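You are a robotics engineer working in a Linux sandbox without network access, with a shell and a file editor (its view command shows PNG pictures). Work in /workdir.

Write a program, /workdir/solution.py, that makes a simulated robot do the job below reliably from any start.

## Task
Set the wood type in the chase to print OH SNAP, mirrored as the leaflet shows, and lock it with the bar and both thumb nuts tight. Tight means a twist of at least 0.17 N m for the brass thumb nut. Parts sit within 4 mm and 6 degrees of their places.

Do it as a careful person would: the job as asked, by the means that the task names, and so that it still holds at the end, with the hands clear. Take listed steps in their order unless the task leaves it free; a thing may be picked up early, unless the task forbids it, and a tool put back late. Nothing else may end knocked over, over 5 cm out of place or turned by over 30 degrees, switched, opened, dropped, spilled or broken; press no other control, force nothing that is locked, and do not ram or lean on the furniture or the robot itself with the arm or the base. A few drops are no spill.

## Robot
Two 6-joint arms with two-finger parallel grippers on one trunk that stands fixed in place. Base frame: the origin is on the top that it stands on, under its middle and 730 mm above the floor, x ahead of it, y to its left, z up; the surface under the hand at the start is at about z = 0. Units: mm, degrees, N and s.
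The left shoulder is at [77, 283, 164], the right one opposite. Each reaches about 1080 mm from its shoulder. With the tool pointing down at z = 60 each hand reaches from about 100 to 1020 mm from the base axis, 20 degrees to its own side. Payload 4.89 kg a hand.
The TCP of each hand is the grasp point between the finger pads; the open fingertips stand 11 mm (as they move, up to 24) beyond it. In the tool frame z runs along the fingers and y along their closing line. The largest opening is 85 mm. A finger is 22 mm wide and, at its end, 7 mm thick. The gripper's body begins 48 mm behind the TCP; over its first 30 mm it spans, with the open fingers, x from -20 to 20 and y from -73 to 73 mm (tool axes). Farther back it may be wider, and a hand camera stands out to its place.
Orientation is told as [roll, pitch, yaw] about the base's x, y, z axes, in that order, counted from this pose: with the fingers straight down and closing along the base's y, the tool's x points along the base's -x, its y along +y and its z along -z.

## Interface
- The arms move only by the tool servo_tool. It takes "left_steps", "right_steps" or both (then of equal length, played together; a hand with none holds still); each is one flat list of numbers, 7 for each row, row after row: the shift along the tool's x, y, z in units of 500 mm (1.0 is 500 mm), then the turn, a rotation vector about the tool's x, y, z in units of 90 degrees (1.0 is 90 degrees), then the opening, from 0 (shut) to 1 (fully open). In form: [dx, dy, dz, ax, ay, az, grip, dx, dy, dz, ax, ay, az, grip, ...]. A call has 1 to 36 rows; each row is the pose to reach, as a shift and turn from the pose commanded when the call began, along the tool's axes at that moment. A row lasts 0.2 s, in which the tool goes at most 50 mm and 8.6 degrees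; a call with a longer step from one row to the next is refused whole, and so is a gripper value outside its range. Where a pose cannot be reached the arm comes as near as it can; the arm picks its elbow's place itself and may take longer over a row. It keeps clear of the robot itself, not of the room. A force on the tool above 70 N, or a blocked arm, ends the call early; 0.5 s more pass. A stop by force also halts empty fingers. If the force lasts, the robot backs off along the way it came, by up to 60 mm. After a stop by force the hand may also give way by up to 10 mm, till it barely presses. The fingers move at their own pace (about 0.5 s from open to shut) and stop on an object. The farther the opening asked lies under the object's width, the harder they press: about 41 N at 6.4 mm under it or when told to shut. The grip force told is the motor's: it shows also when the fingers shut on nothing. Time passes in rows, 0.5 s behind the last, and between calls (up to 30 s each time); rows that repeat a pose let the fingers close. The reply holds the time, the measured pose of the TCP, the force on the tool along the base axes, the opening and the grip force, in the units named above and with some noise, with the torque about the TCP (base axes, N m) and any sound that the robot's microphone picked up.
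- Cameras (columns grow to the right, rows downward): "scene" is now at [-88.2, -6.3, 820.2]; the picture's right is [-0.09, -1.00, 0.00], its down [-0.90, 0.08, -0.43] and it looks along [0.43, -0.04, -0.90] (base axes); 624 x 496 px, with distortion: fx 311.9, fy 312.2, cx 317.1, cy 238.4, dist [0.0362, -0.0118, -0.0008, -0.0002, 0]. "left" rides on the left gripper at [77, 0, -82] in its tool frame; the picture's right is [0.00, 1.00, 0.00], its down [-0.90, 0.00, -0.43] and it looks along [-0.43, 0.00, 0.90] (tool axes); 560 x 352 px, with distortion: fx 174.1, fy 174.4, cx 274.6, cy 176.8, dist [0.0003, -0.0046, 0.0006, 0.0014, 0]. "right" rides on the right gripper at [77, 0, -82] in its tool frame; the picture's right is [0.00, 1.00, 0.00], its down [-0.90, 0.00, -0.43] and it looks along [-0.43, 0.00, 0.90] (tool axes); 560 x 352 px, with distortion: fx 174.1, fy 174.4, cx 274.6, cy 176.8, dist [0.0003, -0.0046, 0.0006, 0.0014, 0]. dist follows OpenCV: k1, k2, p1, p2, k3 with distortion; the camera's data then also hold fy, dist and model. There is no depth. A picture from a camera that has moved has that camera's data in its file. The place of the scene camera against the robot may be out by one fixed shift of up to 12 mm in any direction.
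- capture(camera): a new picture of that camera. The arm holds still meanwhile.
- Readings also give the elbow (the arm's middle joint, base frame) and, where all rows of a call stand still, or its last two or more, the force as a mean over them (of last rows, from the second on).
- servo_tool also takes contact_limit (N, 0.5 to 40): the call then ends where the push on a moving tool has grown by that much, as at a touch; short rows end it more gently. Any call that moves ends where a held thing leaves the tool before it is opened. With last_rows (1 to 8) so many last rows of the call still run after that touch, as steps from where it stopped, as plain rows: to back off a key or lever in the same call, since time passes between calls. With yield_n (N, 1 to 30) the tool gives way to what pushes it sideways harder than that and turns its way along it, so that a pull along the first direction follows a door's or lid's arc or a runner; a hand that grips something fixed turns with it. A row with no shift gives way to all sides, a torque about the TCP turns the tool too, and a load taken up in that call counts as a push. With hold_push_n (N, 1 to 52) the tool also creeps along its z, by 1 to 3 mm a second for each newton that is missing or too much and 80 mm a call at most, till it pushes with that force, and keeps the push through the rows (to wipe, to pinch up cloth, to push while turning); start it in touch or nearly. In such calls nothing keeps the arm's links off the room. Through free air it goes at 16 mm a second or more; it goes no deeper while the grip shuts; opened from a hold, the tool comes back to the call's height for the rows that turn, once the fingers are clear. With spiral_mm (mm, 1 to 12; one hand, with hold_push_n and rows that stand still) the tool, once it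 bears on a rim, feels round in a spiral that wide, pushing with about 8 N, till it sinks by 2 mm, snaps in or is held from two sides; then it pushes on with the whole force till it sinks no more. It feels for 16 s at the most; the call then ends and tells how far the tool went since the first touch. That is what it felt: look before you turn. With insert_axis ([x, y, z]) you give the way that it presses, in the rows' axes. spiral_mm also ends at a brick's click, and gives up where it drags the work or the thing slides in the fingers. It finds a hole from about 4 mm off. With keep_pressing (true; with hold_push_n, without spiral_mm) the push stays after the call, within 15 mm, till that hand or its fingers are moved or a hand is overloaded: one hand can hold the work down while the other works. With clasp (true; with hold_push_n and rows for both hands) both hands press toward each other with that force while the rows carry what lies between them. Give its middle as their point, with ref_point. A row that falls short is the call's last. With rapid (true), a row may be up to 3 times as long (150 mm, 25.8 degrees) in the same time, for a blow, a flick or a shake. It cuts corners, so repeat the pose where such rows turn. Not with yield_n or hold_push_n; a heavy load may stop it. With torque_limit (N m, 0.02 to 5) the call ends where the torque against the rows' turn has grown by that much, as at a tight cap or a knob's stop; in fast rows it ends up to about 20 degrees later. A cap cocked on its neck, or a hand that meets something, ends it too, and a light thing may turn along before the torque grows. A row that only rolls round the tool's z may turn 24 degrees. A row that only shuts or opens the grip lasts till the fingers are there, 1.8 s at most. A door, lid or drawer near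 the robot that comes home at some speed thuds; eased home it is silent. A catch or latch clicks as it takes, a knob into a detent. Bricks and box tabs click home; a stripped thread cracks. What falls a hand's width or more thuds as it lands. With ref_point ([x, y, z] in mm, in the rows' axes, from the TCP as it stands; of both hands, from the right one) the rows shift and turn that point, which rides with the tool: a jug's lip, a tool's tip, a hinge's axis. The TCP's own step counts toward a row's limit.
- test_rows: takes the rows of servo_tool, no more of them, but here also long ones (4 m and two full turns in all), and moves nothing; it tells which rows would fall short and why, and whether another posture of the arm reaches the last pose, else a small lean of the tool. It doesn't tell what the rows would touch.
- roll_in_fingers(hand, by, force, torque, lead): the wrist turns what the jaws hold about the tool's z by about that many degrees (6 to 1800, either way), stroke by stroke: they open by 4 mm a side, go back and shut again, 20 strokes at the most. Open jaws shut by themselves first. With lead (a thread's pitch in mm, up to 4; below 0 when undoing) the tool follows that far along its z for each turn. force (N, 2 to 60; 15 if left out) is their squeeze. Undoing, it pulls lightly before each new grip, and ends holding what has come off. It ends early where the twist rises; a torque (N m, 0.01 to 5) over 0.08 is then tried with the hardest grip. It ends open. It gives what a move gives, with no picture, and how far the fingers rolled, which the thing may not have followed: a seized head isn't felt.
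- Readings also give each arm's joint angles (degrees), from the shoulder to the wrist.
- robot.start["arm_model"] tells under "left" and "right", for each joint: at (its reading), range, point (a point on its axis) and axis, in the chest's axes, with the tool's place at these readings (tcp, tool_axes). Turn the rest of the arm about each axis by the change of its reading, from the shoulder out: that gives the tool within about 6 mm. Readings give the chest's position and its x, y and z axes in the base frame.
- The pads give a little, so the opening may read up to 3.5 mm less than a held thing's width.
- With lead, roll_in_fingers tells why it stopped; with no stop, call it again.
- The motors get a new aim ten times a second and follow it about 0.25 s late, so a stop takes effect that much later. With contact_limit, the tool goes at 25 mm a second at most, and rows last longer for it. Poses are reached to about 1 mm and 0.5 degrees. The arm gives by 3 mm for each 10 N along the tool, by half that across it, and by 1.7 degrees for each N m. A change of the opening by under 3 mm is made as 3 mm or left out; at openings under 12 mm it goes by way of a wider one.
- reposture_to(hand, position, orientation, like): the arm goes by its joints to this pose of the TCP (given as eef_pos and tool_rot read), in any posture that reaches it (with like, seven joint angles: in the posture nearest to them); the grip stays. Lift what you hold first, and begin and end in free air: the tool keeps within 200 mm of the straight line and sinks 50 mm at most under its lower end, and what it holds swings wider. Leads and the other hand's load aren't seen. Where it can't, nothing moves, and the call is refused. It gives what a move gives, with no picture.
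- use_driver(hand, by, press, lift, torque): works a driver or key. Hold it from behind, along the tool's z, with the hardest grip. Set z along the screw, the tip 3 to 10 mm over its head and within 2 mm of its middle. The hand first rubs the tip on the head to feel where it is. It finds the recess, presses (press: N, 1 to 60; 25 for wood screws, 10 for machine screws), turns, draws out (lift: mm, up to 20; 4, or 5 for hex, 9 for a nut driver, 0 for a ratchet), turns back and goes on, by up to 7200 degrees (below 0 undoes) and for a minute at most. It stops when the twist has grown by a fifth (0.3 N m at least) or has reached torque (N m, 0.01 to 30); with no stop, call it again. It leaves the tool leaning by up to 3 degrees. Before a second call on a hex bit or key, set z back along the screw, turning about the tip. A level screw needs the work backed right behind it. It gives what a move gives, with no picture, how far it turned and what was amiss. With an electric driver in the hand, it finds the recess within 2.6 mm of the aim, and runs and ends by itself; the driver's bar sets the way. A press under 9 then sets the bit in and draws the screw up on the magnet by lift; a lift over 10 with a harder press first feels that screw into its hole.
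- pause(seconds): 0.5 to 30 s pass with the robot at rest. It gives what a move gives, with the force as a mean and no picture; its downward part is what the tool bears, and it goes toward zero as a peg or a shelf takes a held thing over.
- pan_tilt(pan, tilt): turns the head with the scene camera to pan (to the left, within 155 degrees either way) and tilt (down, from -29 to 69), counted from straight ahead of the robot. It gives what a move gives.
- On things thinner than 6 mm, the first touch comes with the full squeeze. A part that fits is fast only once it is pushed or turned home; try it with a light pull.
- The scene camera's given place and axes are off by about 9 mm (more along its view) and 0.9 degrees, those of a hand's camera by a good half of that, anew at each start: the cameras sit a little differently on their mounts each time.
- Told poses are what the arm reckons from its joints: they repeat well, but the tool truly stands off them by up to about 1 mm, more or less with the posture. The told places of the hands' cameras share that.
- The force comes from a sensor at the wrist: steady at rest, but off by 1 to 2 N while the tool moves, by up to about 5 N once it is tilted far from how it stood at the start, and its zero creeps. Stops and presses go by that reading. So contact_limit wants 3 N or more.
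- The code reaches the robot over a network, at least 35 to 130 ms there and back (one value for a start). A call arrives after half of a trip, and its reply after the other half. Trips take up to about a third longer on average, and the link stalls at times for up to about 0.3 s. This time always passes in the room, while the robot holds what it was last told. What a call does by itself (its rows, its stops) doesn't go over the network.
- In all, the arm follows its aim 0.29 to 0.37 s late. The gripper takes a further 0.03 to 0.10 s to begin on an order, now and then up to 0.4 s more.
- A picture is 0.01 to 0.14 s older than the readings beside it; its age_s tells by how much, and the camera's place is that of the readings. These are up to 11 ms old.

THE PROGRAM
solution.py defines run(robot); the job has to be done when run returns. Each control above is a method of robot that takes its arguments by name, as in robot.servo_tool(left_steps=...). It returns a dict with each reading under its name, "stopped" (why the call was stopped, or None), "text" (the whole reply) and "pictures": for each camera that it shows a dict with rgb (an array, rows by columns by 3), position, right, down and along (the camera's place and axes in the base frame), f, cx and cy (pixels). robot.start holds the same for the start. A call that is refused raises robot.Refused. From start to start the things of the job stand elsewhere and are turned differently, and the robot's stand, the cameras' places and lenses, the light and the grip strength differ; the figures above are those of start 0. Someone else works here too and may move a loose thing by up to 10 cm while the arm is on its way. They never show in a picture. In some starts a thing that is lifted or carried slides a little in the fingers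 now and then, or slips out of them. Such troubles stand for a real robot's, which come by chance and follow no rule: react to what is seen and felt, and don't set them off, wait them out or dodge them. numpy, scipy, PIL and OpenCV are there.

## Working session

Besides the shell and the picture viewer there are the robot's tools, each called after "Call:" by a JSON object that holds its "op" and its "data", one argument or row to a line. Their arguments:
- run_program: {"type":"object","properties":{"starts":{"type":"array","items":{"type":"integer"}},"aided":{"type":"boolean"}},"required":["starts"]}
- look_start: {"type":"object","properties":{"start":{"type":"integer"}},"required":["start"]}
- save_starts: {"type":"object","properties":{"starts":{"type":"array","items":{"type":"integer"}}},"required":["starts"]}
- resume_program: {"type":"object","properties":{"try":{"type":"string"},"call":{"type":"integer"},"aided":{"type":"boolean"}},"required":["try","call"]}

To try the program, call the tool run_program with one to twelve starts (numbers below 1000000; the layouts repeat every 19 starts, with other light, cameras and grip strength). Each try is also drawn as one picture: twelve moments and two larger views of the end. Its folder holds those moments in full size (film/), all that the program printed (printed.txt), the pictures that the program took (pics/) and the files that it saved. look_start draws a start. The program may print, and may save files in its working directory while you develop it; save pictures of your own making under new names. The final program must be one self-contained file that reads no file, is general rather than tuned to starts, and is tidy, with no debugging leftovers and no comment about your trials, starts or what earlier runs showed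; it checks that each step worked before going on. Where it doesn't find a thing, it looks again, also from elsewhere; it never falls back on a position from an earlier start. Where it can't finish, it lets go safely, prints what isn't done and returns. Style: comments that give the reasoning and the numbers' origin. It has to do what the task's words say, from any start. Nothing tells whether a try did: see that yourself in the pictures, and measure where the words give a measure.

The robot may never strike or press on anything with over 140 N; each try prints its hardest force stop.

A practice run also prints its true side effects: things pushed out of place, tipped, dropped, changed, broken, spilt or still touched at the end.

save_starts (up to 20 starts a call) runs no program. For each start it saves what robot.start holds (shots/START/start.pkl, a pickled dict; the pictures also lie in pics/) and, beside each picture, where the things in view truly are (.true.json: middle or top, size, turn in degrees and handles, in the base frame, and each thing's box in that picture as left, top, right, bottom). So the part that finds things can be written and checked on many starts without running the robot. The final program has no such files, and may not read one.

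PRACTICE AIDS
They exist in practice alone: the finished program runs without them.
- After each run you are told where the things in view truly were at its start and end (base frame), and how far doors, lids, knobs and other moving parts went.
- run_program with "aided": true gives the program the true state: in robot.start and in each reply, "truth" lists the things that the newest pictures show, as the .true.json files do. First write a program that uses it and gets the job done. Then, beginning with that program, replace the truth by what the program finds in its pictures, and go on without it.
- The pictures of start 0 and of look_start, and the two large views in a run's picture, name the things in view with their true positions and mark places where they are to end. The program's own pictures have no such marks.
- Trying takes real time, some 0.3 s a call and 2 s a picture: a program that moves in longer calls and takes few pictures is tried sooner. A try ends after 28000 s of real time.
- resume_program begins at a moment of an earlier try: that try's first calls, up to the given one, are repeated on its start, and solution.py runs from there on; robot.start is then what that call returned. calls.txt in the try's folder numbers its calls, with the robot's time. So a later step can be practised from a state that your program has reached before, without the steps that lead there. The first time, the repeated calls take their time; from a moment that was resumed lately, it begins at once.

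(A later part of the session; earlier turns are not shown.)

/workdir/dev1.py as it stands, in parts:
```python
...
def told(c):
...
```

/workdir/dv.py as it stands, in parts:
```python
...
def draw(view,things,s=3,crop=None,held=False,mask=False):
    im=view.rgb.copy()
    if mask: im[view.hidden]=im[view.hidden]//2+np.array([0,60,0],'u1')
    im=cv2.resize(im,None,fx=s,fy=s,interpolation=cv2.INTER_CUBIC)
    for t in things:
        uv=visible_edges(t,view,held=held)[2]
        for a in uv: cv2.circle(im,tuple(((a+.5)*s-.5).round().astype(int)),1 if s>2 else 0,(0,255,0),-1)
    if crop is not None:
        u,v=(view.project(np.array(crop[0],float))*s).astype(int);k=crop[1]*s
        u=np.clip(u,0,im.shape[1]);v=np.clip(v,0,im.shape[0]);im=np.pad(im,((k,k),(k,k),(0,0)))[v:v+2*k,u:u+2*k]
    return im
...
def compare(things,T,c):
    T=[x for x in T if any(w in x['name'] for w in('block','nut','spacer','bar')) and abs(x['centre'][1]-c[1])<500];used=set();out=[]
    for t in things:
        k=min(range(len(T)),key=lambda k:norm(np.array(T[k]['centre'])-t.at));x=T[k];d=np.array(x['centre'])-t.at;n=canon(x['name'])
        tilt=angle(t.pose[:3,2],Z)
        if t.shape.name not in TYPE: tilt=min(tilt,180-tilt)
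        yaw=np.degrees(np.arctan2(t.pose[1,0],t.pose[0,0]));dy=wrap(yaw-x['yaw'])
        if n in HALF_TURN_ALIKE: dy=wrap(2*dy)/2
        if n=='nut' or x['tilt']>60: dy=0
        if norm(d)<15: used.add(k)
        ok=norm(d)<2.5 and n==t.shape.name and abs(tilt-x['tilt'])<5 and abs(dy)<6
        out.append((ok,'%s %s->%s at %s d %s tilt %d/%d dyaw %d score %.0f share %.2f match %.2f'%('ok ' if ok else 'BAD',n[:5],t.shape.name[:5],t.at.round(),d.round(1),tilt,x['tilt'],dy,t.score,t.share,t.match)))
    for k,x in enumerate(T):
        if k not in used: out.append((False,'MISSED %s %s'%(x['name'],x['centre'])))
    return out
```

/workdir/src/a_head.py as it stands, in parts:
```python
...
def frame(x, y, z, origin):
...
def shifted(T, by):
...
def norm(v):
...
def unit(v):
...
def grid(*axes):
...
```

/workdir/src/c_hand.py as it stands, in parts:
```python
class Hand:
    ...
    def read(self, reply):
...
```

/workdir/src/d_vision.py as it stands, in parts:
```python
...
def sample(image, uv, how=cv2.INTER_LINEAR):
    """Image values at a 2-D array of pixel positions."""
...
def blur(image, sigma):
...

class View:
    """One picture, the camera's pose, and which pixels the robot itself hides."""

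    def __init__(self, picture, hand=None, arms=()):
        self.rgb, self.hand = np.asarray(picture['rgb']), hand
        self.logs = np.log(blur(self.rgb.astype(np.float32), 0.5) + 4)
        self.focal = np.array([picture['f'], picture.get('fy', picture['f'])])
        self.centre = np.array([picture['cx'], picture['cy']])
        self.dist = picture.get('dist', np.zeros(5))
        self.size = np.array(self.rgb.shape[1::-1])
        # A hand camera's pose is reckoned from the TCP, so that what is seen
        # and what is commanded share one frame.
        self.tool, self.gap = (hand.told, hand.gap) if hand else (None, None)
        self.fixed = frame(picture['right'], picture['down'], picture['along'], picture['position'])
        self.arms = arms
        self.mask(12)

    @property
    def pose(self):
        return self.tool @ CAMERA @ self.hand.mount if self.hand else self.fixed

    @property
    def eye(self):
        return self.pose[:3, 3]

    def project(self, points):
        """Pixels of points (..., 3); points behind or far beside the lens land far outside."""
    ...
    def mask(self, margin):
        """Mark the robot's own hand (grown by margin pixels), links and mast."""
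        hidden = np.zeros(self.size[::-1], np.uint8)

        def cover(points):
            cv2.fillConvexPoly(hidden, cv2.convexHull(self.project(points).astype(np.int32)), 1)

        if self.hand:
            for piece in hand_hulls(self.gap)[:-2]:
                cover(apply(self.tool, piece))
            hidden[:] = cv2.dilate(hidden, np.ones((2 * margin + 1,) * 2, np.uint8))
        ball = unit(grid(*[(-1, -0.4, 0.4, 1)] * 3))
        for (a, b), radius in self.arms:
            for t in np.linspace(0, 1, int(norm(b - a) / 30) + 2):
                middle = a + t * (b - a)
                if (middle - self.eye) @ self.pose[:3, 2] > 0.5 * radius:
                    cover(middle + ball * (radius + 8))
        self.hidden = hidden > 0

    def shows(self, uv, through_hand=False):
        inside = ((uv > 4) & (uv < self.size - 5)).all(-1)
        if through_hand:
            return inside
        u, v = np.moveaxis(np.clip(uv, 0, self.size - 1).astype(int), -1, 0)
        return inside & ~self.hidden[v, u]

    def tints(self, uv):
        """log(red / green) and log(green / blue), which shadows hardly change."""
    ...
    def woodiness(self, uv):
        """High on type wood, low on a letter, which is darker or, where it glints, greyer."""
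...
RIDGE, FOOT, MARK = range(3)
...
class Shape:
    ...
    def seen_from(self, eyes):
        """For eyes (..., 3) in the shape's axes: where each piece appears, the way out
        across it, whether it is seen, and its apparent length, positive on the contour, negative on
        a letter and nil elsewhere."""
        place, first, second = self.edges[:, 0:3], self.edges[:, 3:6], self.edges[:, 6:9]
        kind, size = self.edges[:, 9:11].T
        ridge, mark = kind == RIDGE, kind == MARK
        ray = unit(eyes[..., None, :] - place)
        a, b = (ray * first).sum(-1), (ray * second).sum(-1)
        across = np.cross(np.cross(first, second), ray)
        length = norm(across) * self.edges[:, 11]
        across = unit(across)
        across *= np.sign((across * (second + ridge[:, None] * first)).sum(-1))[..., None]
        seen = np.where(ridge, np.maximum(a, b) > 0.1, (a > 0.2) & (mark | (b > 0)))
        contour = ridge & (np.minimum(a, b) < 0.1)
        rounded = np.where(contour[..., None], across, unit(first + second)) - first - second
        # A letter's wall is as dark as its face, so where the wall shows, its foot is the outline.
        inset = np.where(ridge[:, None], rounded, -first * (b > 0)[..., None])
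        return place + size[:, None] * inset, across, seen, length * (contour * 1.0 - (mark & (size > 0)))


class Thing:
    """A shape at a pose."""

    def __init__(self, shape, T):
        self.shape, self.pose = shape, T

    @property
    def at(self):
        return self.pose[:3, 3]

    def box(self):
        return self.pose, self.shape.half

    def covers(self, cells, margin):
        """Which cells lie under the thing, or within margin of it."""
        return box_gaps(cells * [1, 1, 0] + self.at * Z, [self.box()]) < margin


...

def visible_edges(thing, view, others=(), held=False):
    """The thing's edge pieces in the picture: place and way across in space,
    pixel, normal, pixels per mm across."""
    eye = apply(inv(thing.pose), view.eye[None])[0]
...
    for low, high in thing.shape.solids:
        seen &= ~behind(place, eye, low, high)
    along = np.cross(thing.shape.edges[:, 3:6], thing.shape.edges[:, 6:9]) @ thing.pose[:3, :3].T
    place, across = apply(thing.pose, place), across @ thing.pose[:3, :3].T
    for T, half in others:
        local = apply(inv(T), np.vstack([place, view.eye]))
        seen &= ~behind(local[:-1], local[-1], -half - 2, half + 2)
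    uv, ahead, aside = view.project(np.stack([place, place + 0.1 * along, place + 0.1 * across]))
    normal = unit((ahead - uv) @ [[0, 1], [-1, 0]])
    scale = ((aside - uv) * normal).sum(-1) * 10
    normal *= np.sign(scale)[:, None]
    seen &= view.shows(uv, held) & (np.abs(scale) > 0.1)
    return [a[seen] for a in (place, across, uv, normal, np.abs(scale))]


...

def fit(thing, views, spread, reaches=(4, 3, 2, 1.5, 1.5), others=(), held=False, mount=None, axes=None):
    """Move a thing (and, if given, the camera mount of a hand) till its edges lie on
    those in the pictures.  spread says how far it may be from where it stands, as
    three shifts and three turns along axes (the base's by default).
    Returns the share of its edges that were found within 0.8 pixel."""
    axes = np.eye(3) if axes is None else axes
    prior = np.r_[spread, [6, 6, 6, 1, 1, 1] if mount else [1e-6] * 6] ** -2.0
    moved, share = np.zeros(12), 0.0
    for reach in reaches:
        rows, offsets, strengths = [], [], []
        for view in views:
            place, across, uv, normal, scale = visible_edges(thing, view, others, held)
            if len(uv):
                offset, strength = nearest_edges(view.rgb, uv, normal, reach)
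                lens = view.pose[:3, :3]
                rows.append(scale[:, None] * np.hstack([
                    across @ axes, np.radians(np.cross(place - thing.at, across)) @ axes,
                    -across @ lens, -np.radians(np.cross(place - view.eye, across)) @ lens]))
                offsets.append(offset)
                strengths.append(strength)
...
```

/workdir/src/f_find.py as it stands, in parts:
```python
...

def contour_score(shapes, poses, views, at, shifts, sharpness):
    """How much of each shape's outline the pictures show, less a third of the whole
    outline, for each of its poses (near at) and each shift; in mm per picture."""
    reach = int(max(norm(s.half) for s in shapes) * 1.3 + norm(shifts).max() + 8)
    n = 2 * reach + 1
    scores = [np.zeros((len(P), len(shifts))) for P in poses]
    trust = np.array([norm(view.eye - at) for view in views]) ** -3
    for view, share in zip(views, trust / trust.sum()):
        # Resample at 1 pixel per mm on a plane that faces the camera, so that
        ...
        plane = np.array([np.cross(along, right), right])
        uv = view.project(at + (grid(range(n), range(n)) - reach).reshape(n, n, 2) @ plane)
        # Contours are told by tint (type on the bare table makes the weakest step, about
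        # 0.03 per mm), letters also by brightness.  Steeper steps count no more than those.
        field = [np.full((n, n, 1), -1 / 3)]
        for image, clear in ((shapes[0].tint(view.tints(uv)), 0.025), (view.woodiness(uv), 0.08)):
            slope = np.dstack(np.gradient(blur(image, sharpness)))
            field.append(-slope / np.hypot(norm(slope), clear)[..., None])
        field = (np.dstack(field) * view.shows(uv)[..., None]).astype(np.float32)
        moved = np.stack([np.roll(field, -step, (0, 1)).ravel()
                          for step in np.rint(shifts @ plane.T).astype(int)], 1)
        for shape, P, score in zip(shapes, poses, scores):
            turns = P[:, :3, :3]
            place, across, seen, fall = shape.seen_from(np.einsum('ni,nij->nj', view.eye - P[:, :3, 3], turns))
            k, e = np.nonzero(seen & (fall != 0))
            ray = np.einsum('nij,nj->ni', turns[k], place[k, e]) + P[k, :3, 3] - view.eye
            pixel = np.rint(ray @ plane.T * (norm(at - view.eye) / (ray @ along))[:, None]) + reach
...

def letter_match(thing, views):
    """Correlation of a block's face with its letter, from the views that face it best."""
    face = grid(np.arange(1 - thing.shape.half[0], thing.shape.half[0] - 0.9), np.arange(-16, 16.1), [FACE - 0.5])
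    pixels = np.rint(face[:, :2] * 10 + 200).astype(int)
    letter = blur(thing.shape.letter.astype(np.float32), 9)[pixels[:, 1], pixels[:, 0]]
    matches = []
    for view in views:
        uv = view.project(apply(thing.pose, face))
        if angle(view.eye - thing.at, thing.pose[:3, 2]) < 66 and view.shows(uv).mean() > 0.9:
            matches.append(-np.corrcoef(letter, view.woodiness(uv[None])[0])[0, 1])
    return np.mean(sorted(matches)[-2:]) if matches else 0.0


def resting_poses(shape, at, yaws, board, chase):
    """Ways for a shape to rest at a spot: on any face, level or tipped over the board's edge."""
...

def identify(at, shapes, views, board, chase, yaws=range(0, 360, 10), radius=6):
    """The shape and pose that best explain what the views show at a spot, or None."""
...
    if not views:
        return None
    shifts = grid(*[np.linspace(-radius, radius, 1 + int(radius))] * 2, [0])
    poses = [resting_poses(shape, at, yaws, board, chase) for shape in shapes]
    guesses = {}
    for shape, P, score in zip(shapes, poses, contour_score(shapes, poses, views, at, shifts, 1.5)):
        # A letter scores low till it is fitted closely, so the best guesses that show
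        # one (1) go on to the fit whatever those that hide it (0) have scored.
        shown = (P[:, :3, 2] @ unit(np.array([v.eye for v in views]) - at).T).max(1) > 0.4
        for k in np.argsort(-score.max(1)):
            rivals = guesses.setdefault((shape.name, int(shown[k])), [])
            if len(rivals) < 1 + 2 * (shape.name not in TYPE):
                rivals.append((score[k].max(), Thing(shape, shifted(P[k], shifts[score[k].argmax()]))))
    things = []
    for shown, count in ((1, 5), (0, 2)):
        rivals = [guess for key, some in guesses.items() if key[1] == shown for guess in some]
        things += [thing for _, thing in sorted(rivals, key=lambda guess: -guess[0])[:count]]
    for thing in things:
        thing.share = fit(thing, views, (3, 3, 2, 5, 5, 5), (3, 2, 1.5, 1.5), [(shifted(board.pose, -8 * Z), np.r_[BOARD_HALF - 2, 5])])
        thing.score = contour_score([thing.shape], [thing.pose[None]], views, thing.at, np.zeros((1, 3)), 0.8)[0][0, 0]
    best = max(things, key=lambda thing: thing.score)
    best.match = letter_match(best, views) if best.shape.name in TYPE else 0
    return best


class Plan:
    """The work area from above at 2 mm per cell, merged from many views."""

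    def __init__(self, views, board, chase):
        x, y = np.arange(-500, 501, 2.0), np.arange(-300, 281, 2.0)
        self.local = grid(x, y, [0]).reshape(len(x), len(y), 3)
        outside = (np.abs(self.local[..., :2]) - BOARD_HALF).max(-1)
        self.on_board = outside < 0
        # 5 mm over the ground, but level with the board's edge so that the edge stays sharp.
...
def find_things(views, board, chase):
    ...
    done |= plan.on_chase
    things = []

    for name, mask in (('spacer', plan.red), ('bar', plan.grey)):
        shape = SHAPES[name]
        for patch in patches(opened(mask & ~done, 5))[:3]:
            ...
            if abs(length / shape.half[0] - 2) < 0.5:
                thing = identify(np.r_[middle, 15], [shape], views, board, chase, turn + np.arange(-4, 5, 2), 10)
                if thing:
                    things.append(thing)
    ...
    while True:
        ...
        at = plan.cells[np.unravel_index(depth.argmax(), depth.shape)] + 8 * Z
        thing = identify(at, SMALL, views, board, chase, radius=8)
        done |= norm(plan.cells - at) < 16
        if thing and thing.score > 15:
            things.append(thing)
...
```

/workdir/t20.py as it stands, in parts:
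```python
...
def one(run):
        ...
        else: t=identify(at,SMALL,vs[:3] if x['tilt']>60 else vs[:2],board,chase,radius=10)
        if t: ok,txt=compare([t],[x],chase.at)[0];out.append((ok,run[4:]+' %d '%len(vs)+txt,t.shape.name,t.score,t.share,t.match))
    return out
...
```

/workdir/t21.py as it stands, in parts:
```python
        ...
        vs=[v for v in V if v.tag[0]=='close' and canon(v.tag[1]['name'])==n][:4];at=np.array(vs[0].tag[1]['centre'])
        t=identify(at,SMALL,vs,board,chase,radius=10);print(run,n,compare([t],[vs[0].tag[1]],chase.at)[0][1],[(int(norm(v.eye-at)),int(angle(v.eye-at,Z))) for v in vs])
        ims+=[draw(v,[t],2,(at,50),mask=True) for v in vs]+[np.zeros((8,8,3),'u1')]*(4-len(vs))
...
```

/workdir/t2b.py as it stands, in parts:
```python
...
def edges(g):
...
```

View /workdir/v/a.png

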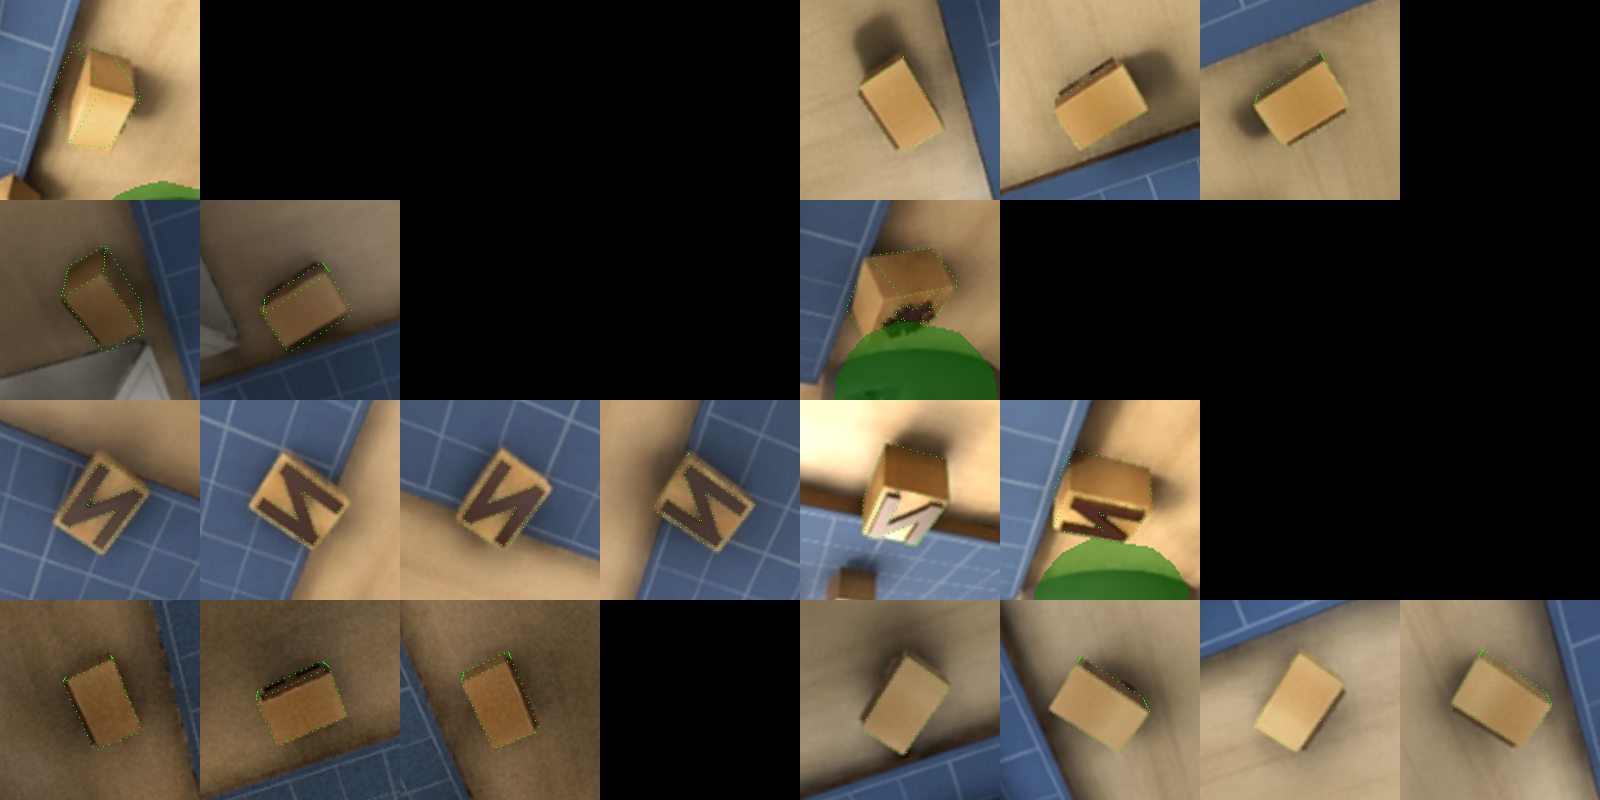

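```bash
cd /workdir; python - <<'E'
s=open('src/d_vision.py').read()
a=s.index("class View:");b=s.index("    @property\n    def pose")
s=s[:a]+'''class View:
    """One picture, the camera's pose, and which pixels the robot itself hides."""

    def __init__(self, picture, hand=None, links=(), margin=4):
        self.rgb, self.hand, self.links = np.asarray(picture['rgb']), hand, links
        self.logs = np.log(blur(self.rgb.astype(np.float32), 0.5) + 4)
        self.focal = np.array([picture['f'], picture.get('fy', picture['f'])])
        self.centre = np.array([picture['cx'], picture['cy']])
        self.dist = picture.get('dist', np.zeros(5))
        self.size = np.array(self.rgb.shape[1::-1])
        # A hand camera's pose is reckoned from the TCP, so that what is seen
        # and what is commanded share one frame.
        self.tool, self.gap = (hand.told, hand.gap) if hand else (None, None)
        self.fixed = frame(picture['right'], picture['down'], picture['along'], picture['position'])
        self.mask(margin)

'''+s[b:]
s=s.replace("in self.arms:","in self.links:").replace("radius + 8))","radius + 12))")
s=s.replace("def shows(self, uv, through_hand=False):","def shows(self, uv):").replace("        if through_hand:\n            return inside\n","")
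s=s.replace("others=(), held=False):","others=()):").replace("view.shows(uv, held)","view.shows(uv)").replace("others=(), held=False, mount","others=(), mount").replace("view, others, held)","view, others)")
a=s.index("        across it, whether it is seen, and its");b=s.index("        place, first, second = self.edges")
s=s[:a]+'''        across it, its apparent length (0 if unseen), and whether it is on the contour."""
'''+s[b:]
s=s.replace("across, seen, length * (contour * 1.0 - (mark & (size > 0)))","across, length * seen, contour")
s=s.replace("    place, across, seen, _ = thing.shape.seen_from(eye)\n","    place, across, length, _ = thing.shape.seen_from(eye)\n    seen = length > 0\n")
s=s.replace('''    """A shape at a pose."""

    def __init__(self, shape, T):
        self.shape, self.pose = shape, T
''','''    """A shape at a pose; sure once the pictures leave no doubt what it is."""

    def __init__(self, shape, T):
        self.shape, self.name, self.pose = shape, shape.name, T
        self.sure, self.score = False, 0.0
''')
open('src/d_vision.py','w').write(s)
s=open('dv.py').read()
s=s.replace("visible_edges(t,view,held=held)","visible_edges(t,view)")
open('dv.py','w').write(s)

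s=open('src/f_find.py').read()
a=s.index("def contour_score");b=s.index("def letter_match")
s=s[:a]+'''def edge_scores(shapes, poses, views, at, shifts, smoothing):
    """How much of a shape's edges the pictures show, less a third of all its edges, in mm
    per picture; for each shape, each of its poses (all near at) and each shift."""
    reach = int(max(norm(s.half) for s in shapes) * 1.3 + norm(shifts).max() + 8)
    n = 2 * reach + 1
    scores = [np.zeros((len(P), len(shifts))) for P in poses]
    trust = np.array([norm(view.eye - at) for view in views]) ** -3
    for view, share in zip(views, trust / trust.sum()):
        # Resample at 1 pixel per mm on a plane that faces the camera, so that
        # shifting the shape only shifts its picture.
        along = unit(at - view.eye)
        right = unit(np.cross(along, view.pose[:3, 1]))
        plane = np.array([np.cross(along, right), right])
        uv = view.project(at + (grid(range(n), range(n)) - reach).reshape(n, n, 2) @ plane)

        def slope(image, clear):
            """As a complex number of size under 1: steps steeper than clear all count alike."""
            g = np.dstack(np.gradient(blur(image, smoothing))) @ [1, 1j]
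            return g / np.hypot(abs(g), clear)

        # The tint falls across a contour, woodiness rises out of a letter, and the
        # brightness steps either way (hence the square) across any edge of the body.
        field = np.dstack([slope(shapes[0].tint(view.tints(uv)), 0.025), slope(view.woodiness(uv), 0.08),
                           slope(sample(view.logs, uv)[..., 1], 0.025) ** 2, np.ones((n, n))])
        field = (field * view.shows(uv)[..., None]).astype(np.complex64)
        moved = np.stack([np.roll(field, -step, (0, 1)).ravel()
                          for step in np.rint(shifts @ plane.T).astype(int)], 1)
        for shape, P, score in zip(shapes, poses, scores):
            turns = P[:, :3, :3]
            place, across, length, contour = shape.seen_from(np.einsum('ni,nij->nj', view.eye - P[:, :3, 3], turns))
            k, e = np.nonzero(length)
            ray = np.einsum('nij,nj->ni', turns[k], place[k, e]) + P[k, :3, 3] - view.eye
            pixel = np.rint(ray @ plane.T * (norm(at - view.eye) / (ray @ along))[:, None]) + reach
            column = (np.clip(pixel, 0, n - 1).astype(int) @ [4 * n, 4])[:, None] + np.arange(4)
            out = np.einsum('nij,nj->ni', turns[k], across[k, e]) @ plane.T @ [1, -1j]
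            tinted, letter = contour[k, e], ((shape.edges[:, 9] == MARK) & (shape.edges[:, 10] > 0))[e]
            weight = length[k, e, None] * np.column_stack([
                -0.7 * out * tinted, out * letter, 0.6 * out ** 2 * ~letter,
                -np.where(letter, 1, 0.6 + 0.7 * tinted) / 3])
            table = sparse.csr_matrix((weight.astype(np.complex64).ravel(), column.ravel(),
                                       4 * np.searchsorted(k, np.arange(len(P) + 1))), (len(P), 4 * n * n))
            score += (table @ moved).real * share
    return scores


def edge_score(thing, views):
    return edge_scores([thing.shape], [thing.pose[None]], views, thing.at, np.zeros((1, 3)), 0.8)[0].item()


'''+s[b:]
a=s.index("def identify");b=s.index("class Plan")
s=s[:a]+'''def alike(one, other):
    """Whether two things are of one kind and turned the same way, as far as can be told."""
    if one.name != other.name or one.name not in TYPE:
        return one.name == other.name and abs(one.pose[:3, 2] @ other.pose[:3, 2]) > 0.9
    up = one.pose[:3, 1] @ other.pose[:3, 1]
    return one.pose[:3, 2] @ other.pose[:3, 2] > 0.9 and (abs(up) if one.name in HALF_TURN_ALIKE else up) > 0.9


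def identify(at, shapes, views, board, chase, yaws=range(0, 360, 10)):
    """The shape and pose that best explain what the views show within 12 mm of a spot, or None."""
    views = sorted((v for v in views if v.shows(v.project(at))), key=lambda v: norm(v.eye - at))[:5]
    if not views:
        return None
    shifts = grid(range(-12, 13, 2), range(-12, 13, 2), [0])
    shifts = shifts[norm(shifts) < 13]
    poses = [resting_poses(shape, at, yaws, board, chase) for shape in shapes]
    guesses = []
    for shape, P, score in zip(shapes, poses, edge_scores(shapes, poses, views, at, shifts, 1.5)):
        # A letter scores low till it is fitted closely, so the best guesses that
        # show it go on to the fit whatever those that hide it have scored.
        shown = (P[:, :3, 2] @ unit(np.array([v.eye for v in views]) - at).T).max(1) > 0.4
        for some, count in ((shown, 2), (~shown, 1)):
            chosen = []
            for k in np.nonzero(some)[0][np.argsort(-score.max(1)[some])][:12]:
                guess = Thing(shape, shifted(P[k], shifts[score[k].argmax()]))
                if len(chosen) < count and not any(alike(guess, other) for other in chosen):
                    chosen.append(guess)
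            guesses += chosen
    slab = shifted(board.pose, -8 * Z), np.r_[BOARD_HALF - 2, 5]
    for guess in guesses:
        guess.share = fit(guess, views, (3, 3, 2, 5, 5, 5), (3, 2, 1.5, 1.5), [slab])
        guess.score = edge_score(guess, views)
    best = max(guesses, key=lambda guess: guess.score)
    best.lead = best.score - max([guess.score for guess in guesses if not alike(guess, best)], default=0)
    best.match = letter_match(best, views) if best.name in TYPE else 1
    best.sure = best.lead > 8 and best.match > 0.65 and best.share > 0.45
    return best if best.score > 15 else None


'''+s[b:]
s=s.replace("np.arange(-4, 5, 2), 10)","np.arange(-4, 5, 2))").replace("chase, radius=8)","chase)").replace("if thing and thing.score > 15:","if thing:")
open('src/f_find.py','w').write(s)
s=open('dv.py').read()
s=s.replace("score %.0f share","score %.0f lead %.0f sure %d share").replace("t.score,t.share","t.score,t.lead,t.sure,t.share").replace("ok=norm(d)<2.5","ok=norm(d)<3.5").replace("out.append((ok,","out.append((ok and t.sure,")
open('dv.py','w').write(s)
E
sed -i 's/,10)$/)/; s/,radius=10//' t20.py t21.py; time timeout 570 python t18.py | cut -c1-150
```

```text
006_start2 88s ok 9 leaf [0. 1. 0.] w 418 | min match 0.80 min share 0.54 scores [('spa', 197), ('nut', 53), ('nut', 60)]
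   BAD bar->bar at [166.  57.   9.] d [-2.5  0.8 -3.2] tilt 3/0 dyaw 0 score 262 lead 262 sure 1 share 0.68 match 1.00
   ok  N->N at [197. 375.  24.] d [ 0.  -0.4 -0.6] tilt 0/0 dyaw 0 score 126 lead 7 sure 0 share 0.69 match 0.88
   ok  snowf->snowf at [167. 284.  18.] d [ 0.1 -0.2 -0.8] tilt 88/90 dyaw 0 score 45 lead 10 sure 0 share 0.70 match 0.00
   BAD P->P at [ 159. -294.   12.] d [-1.8  1.7  0.3] tilt 177/90 dyaw 0 score 41 lead 3 sure 0 share 0.47 match 0.00
   ok  S->S at [476. -84.  24.] d [-0.1 -0.3 -1.3] tilt 0/0 dyaw 0 score 91 lead 32 sure 0 share 0.59 match 0.60
   BAD H->T at [ 405. -396.   12.] d [-1.5 -2.   0.6] tilt 87/90 dyaw 0 score 73 lead 4 sure 0 share 0.53 match 0.11
007_start19 80s ok 14 leaf [0. 0. 0.] w 420 | min match 0.70 min share 0.65 scores [('spa', 180), ('nut', 66), ('nut', 48)]
   BAD bar->bar at [182.  13.  13.] d [4.5 1.4 3. ] tilt 11/12 dyaw 0 score 285 lead 285 sure 1 share 0.82 match 1.00
007_start1 77s ok 14 leaf [0. 1. 0.] w 422 | min match 0.85 min share 0.64 scores [('spa', 204), ('bar', 326), ('nut', 73), ('nut', 61)]
   BAD H->O at [ 526. -179.   13.] d [-0.3  0.   0.2] tilt 87/90 dyaw 0 score 71 lead 0 sure 0 share 0.75 match 0.00
007_start3 66s ok 13 leaf [ 2. -1.  0.] w 418 | min match 0.80 min share 0.50 scores [('spa', 199), ('bar', 249), ('nut', 69), ('nut', 65)]
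   BAD snowf->snowf at [192. 193.  16.] d [ 2.2 -1.1  7.3] tilt 162/0 dyaw -3 score 46 lead 3 sure 0 share 0.43 match 0.00
   BAD P->H at [ 157. -289.   11.] d [ 0.9 -0.2  1.4] tilt 177/90 dyaw 0 score 46 lead 0 sure 0 share 0.62 match 0.00
007_start4 74s ok 11 leaf [2. 0. 0.] w 417 | min match 0.77 min share 0.51 scores [('spa', 181), ('nut', 61), ('nut', 58)]
   BAD bar->bar at [141. -90.  18.] d [-6.9  0.6 -1.9] tilt 5/6 dyaw 0 score 142 lead 120 sure 1 share 0.61 match 1.00
   BAD snowf->ginge at [123. 289.  17.] d [-0.7 -0.7 -0.1] tilt 23/23 dyaw 0 score 85 lead 3 sure 0 share 0.57 match 0.70
   ok  H->H at [ 403. -251.   23.] d [-0.4 -0.6 -0.1] tilt 3/0 dyaw 0 score 87 lead 6 sure 0 share 0.63 match 0.78
   BAD !->! at [348. 201.  21.] d [-0.5 -3.3  1.9] tilt 2/0 dyaw 0 score 74 lead 7 sure 0 share 0.55 match 0.71
007_start5 81s ok 13 leaf [-0.  0.  0.] w 422 | min match 0.75 min share 0.64 scores [('spa', 193), ('bar', 214), ('nut', 61), ('nut', 56)]
   ok  ginge->ginge at [118. -20.  16.] d [1.6 0.5 1.4] tilt 20/21 dyaw 0 score 61 lead 9 sure 0 share 0.72 match 0.00
   BAD H->P at [ 482. -301.   14.] d [ 0.7  0.8 -0.7] tilt 91/90 dyaw 0 score 63 lead 1 sure 0 share 0.74 match 0.00
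   MISSED snowflake block [242.0, 209.0, 23.0]
007_start6 58s ok 14 leaf [1. 1. 0.] w 418 | min match 0.76 min share 0.49 scores [('spa', 169), ('bar', 259), ('nut', 69), ('nut', 64)]
   ok  N->N at [122.  18.  16.] d [2.6 0.7 0.9] tilt 23/24 dyaw 0 score 64 lead 2 sure 0 share 0.62 match 0.00
007_start7 56s ok 11 leaf [0. 1. 0.] w 418 | min match 0.79 min share 0.51 scores [('spa', 218), ('bar', 223), ('nut', 65), ('nut', 52)]
   ok  ginge->ginge at [ 174. -136.   18.] d [ 0.8  0.7 -0.3] tilt 21/20 dyaw 0 score 72 lead 27 sure 0 share 0.39 match 0.90
   ok  N->N at [ 248. -117.   22.] d [ 0.4 -0.6  0.8] tilt 0/0 dyaw 0 score 105 lead 4 sure 0 share 0.65 match 0.74
   ok  H->H at [ 329. -426.   24.] d [-0.7 -0.1 -1.2] tilt 0/0 dyaw 0 score 80 lead 4 sure 0 share 0.56 match 0.75
   ok  !->! at [414. 100.  23.] d [-0.8 -0.1 -0.1] tilt 0/0 dyaw 0 score 82 lead 14 sure 0 share 0.44 match 0.77
007_start8 53s ok 12 leaf [-2. -1.  0.] w 418 | min match 0.81 min share 0.59 scores [('spa', 165), ('bar', 335), ('nut', 60), ('nut', 69)]
   ok  snowf->snowf at [173. 241.  19.] d [-0.7 -0.6 -1. ] tilt 26/25 dyaw -2 score 64 lead 6 sure 0 share 0.49 match 0.75
   BAD P->H at [ 160. -141.   12.] d [ 1.  -0.2 -0.4] tilt 88/90 dyaw 0 score 74 lead 1 sure 0 share 0.67 match 0.00
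   ok  N->N at [180. 127.  20.] d [ 0.5 -1.  -0.6] tilt 27/29 dyaw 0 score 101 lead 6 sure 0 share 0.53 match 0.66
007_start9 56s ok 12 leaf [0. 1. 0.] w 418 | min match 0.77 min share 0.51 scores [('spa', 197), ('bar', 288), ('nut', 64), ('nut', 67)]
   ok  snowf->snowf at [171.   8.  17.] d [ 0.6 -0.1 -0.4] tilt 22/23 dyaw 0 score 93 lead 6 sure 0 share 0.69 match 0.86
   BAD ginge->T at [ 169. -223.   15.] d [2.5 1.6 0.8] tilt 13/24 dyaw 177 score 58 lead 18 sure 0 share 0.43 match 0.59
   ok  !->! at [488.  -3.  23.] d [-0.4 -1.2  0.3] tilt 0/0 dyaw 0 score 80 lead 6 sure 0 share 0.71 match 0.84

real	6m37.654s
user	11m0.004s
sys	0m32.244s
```

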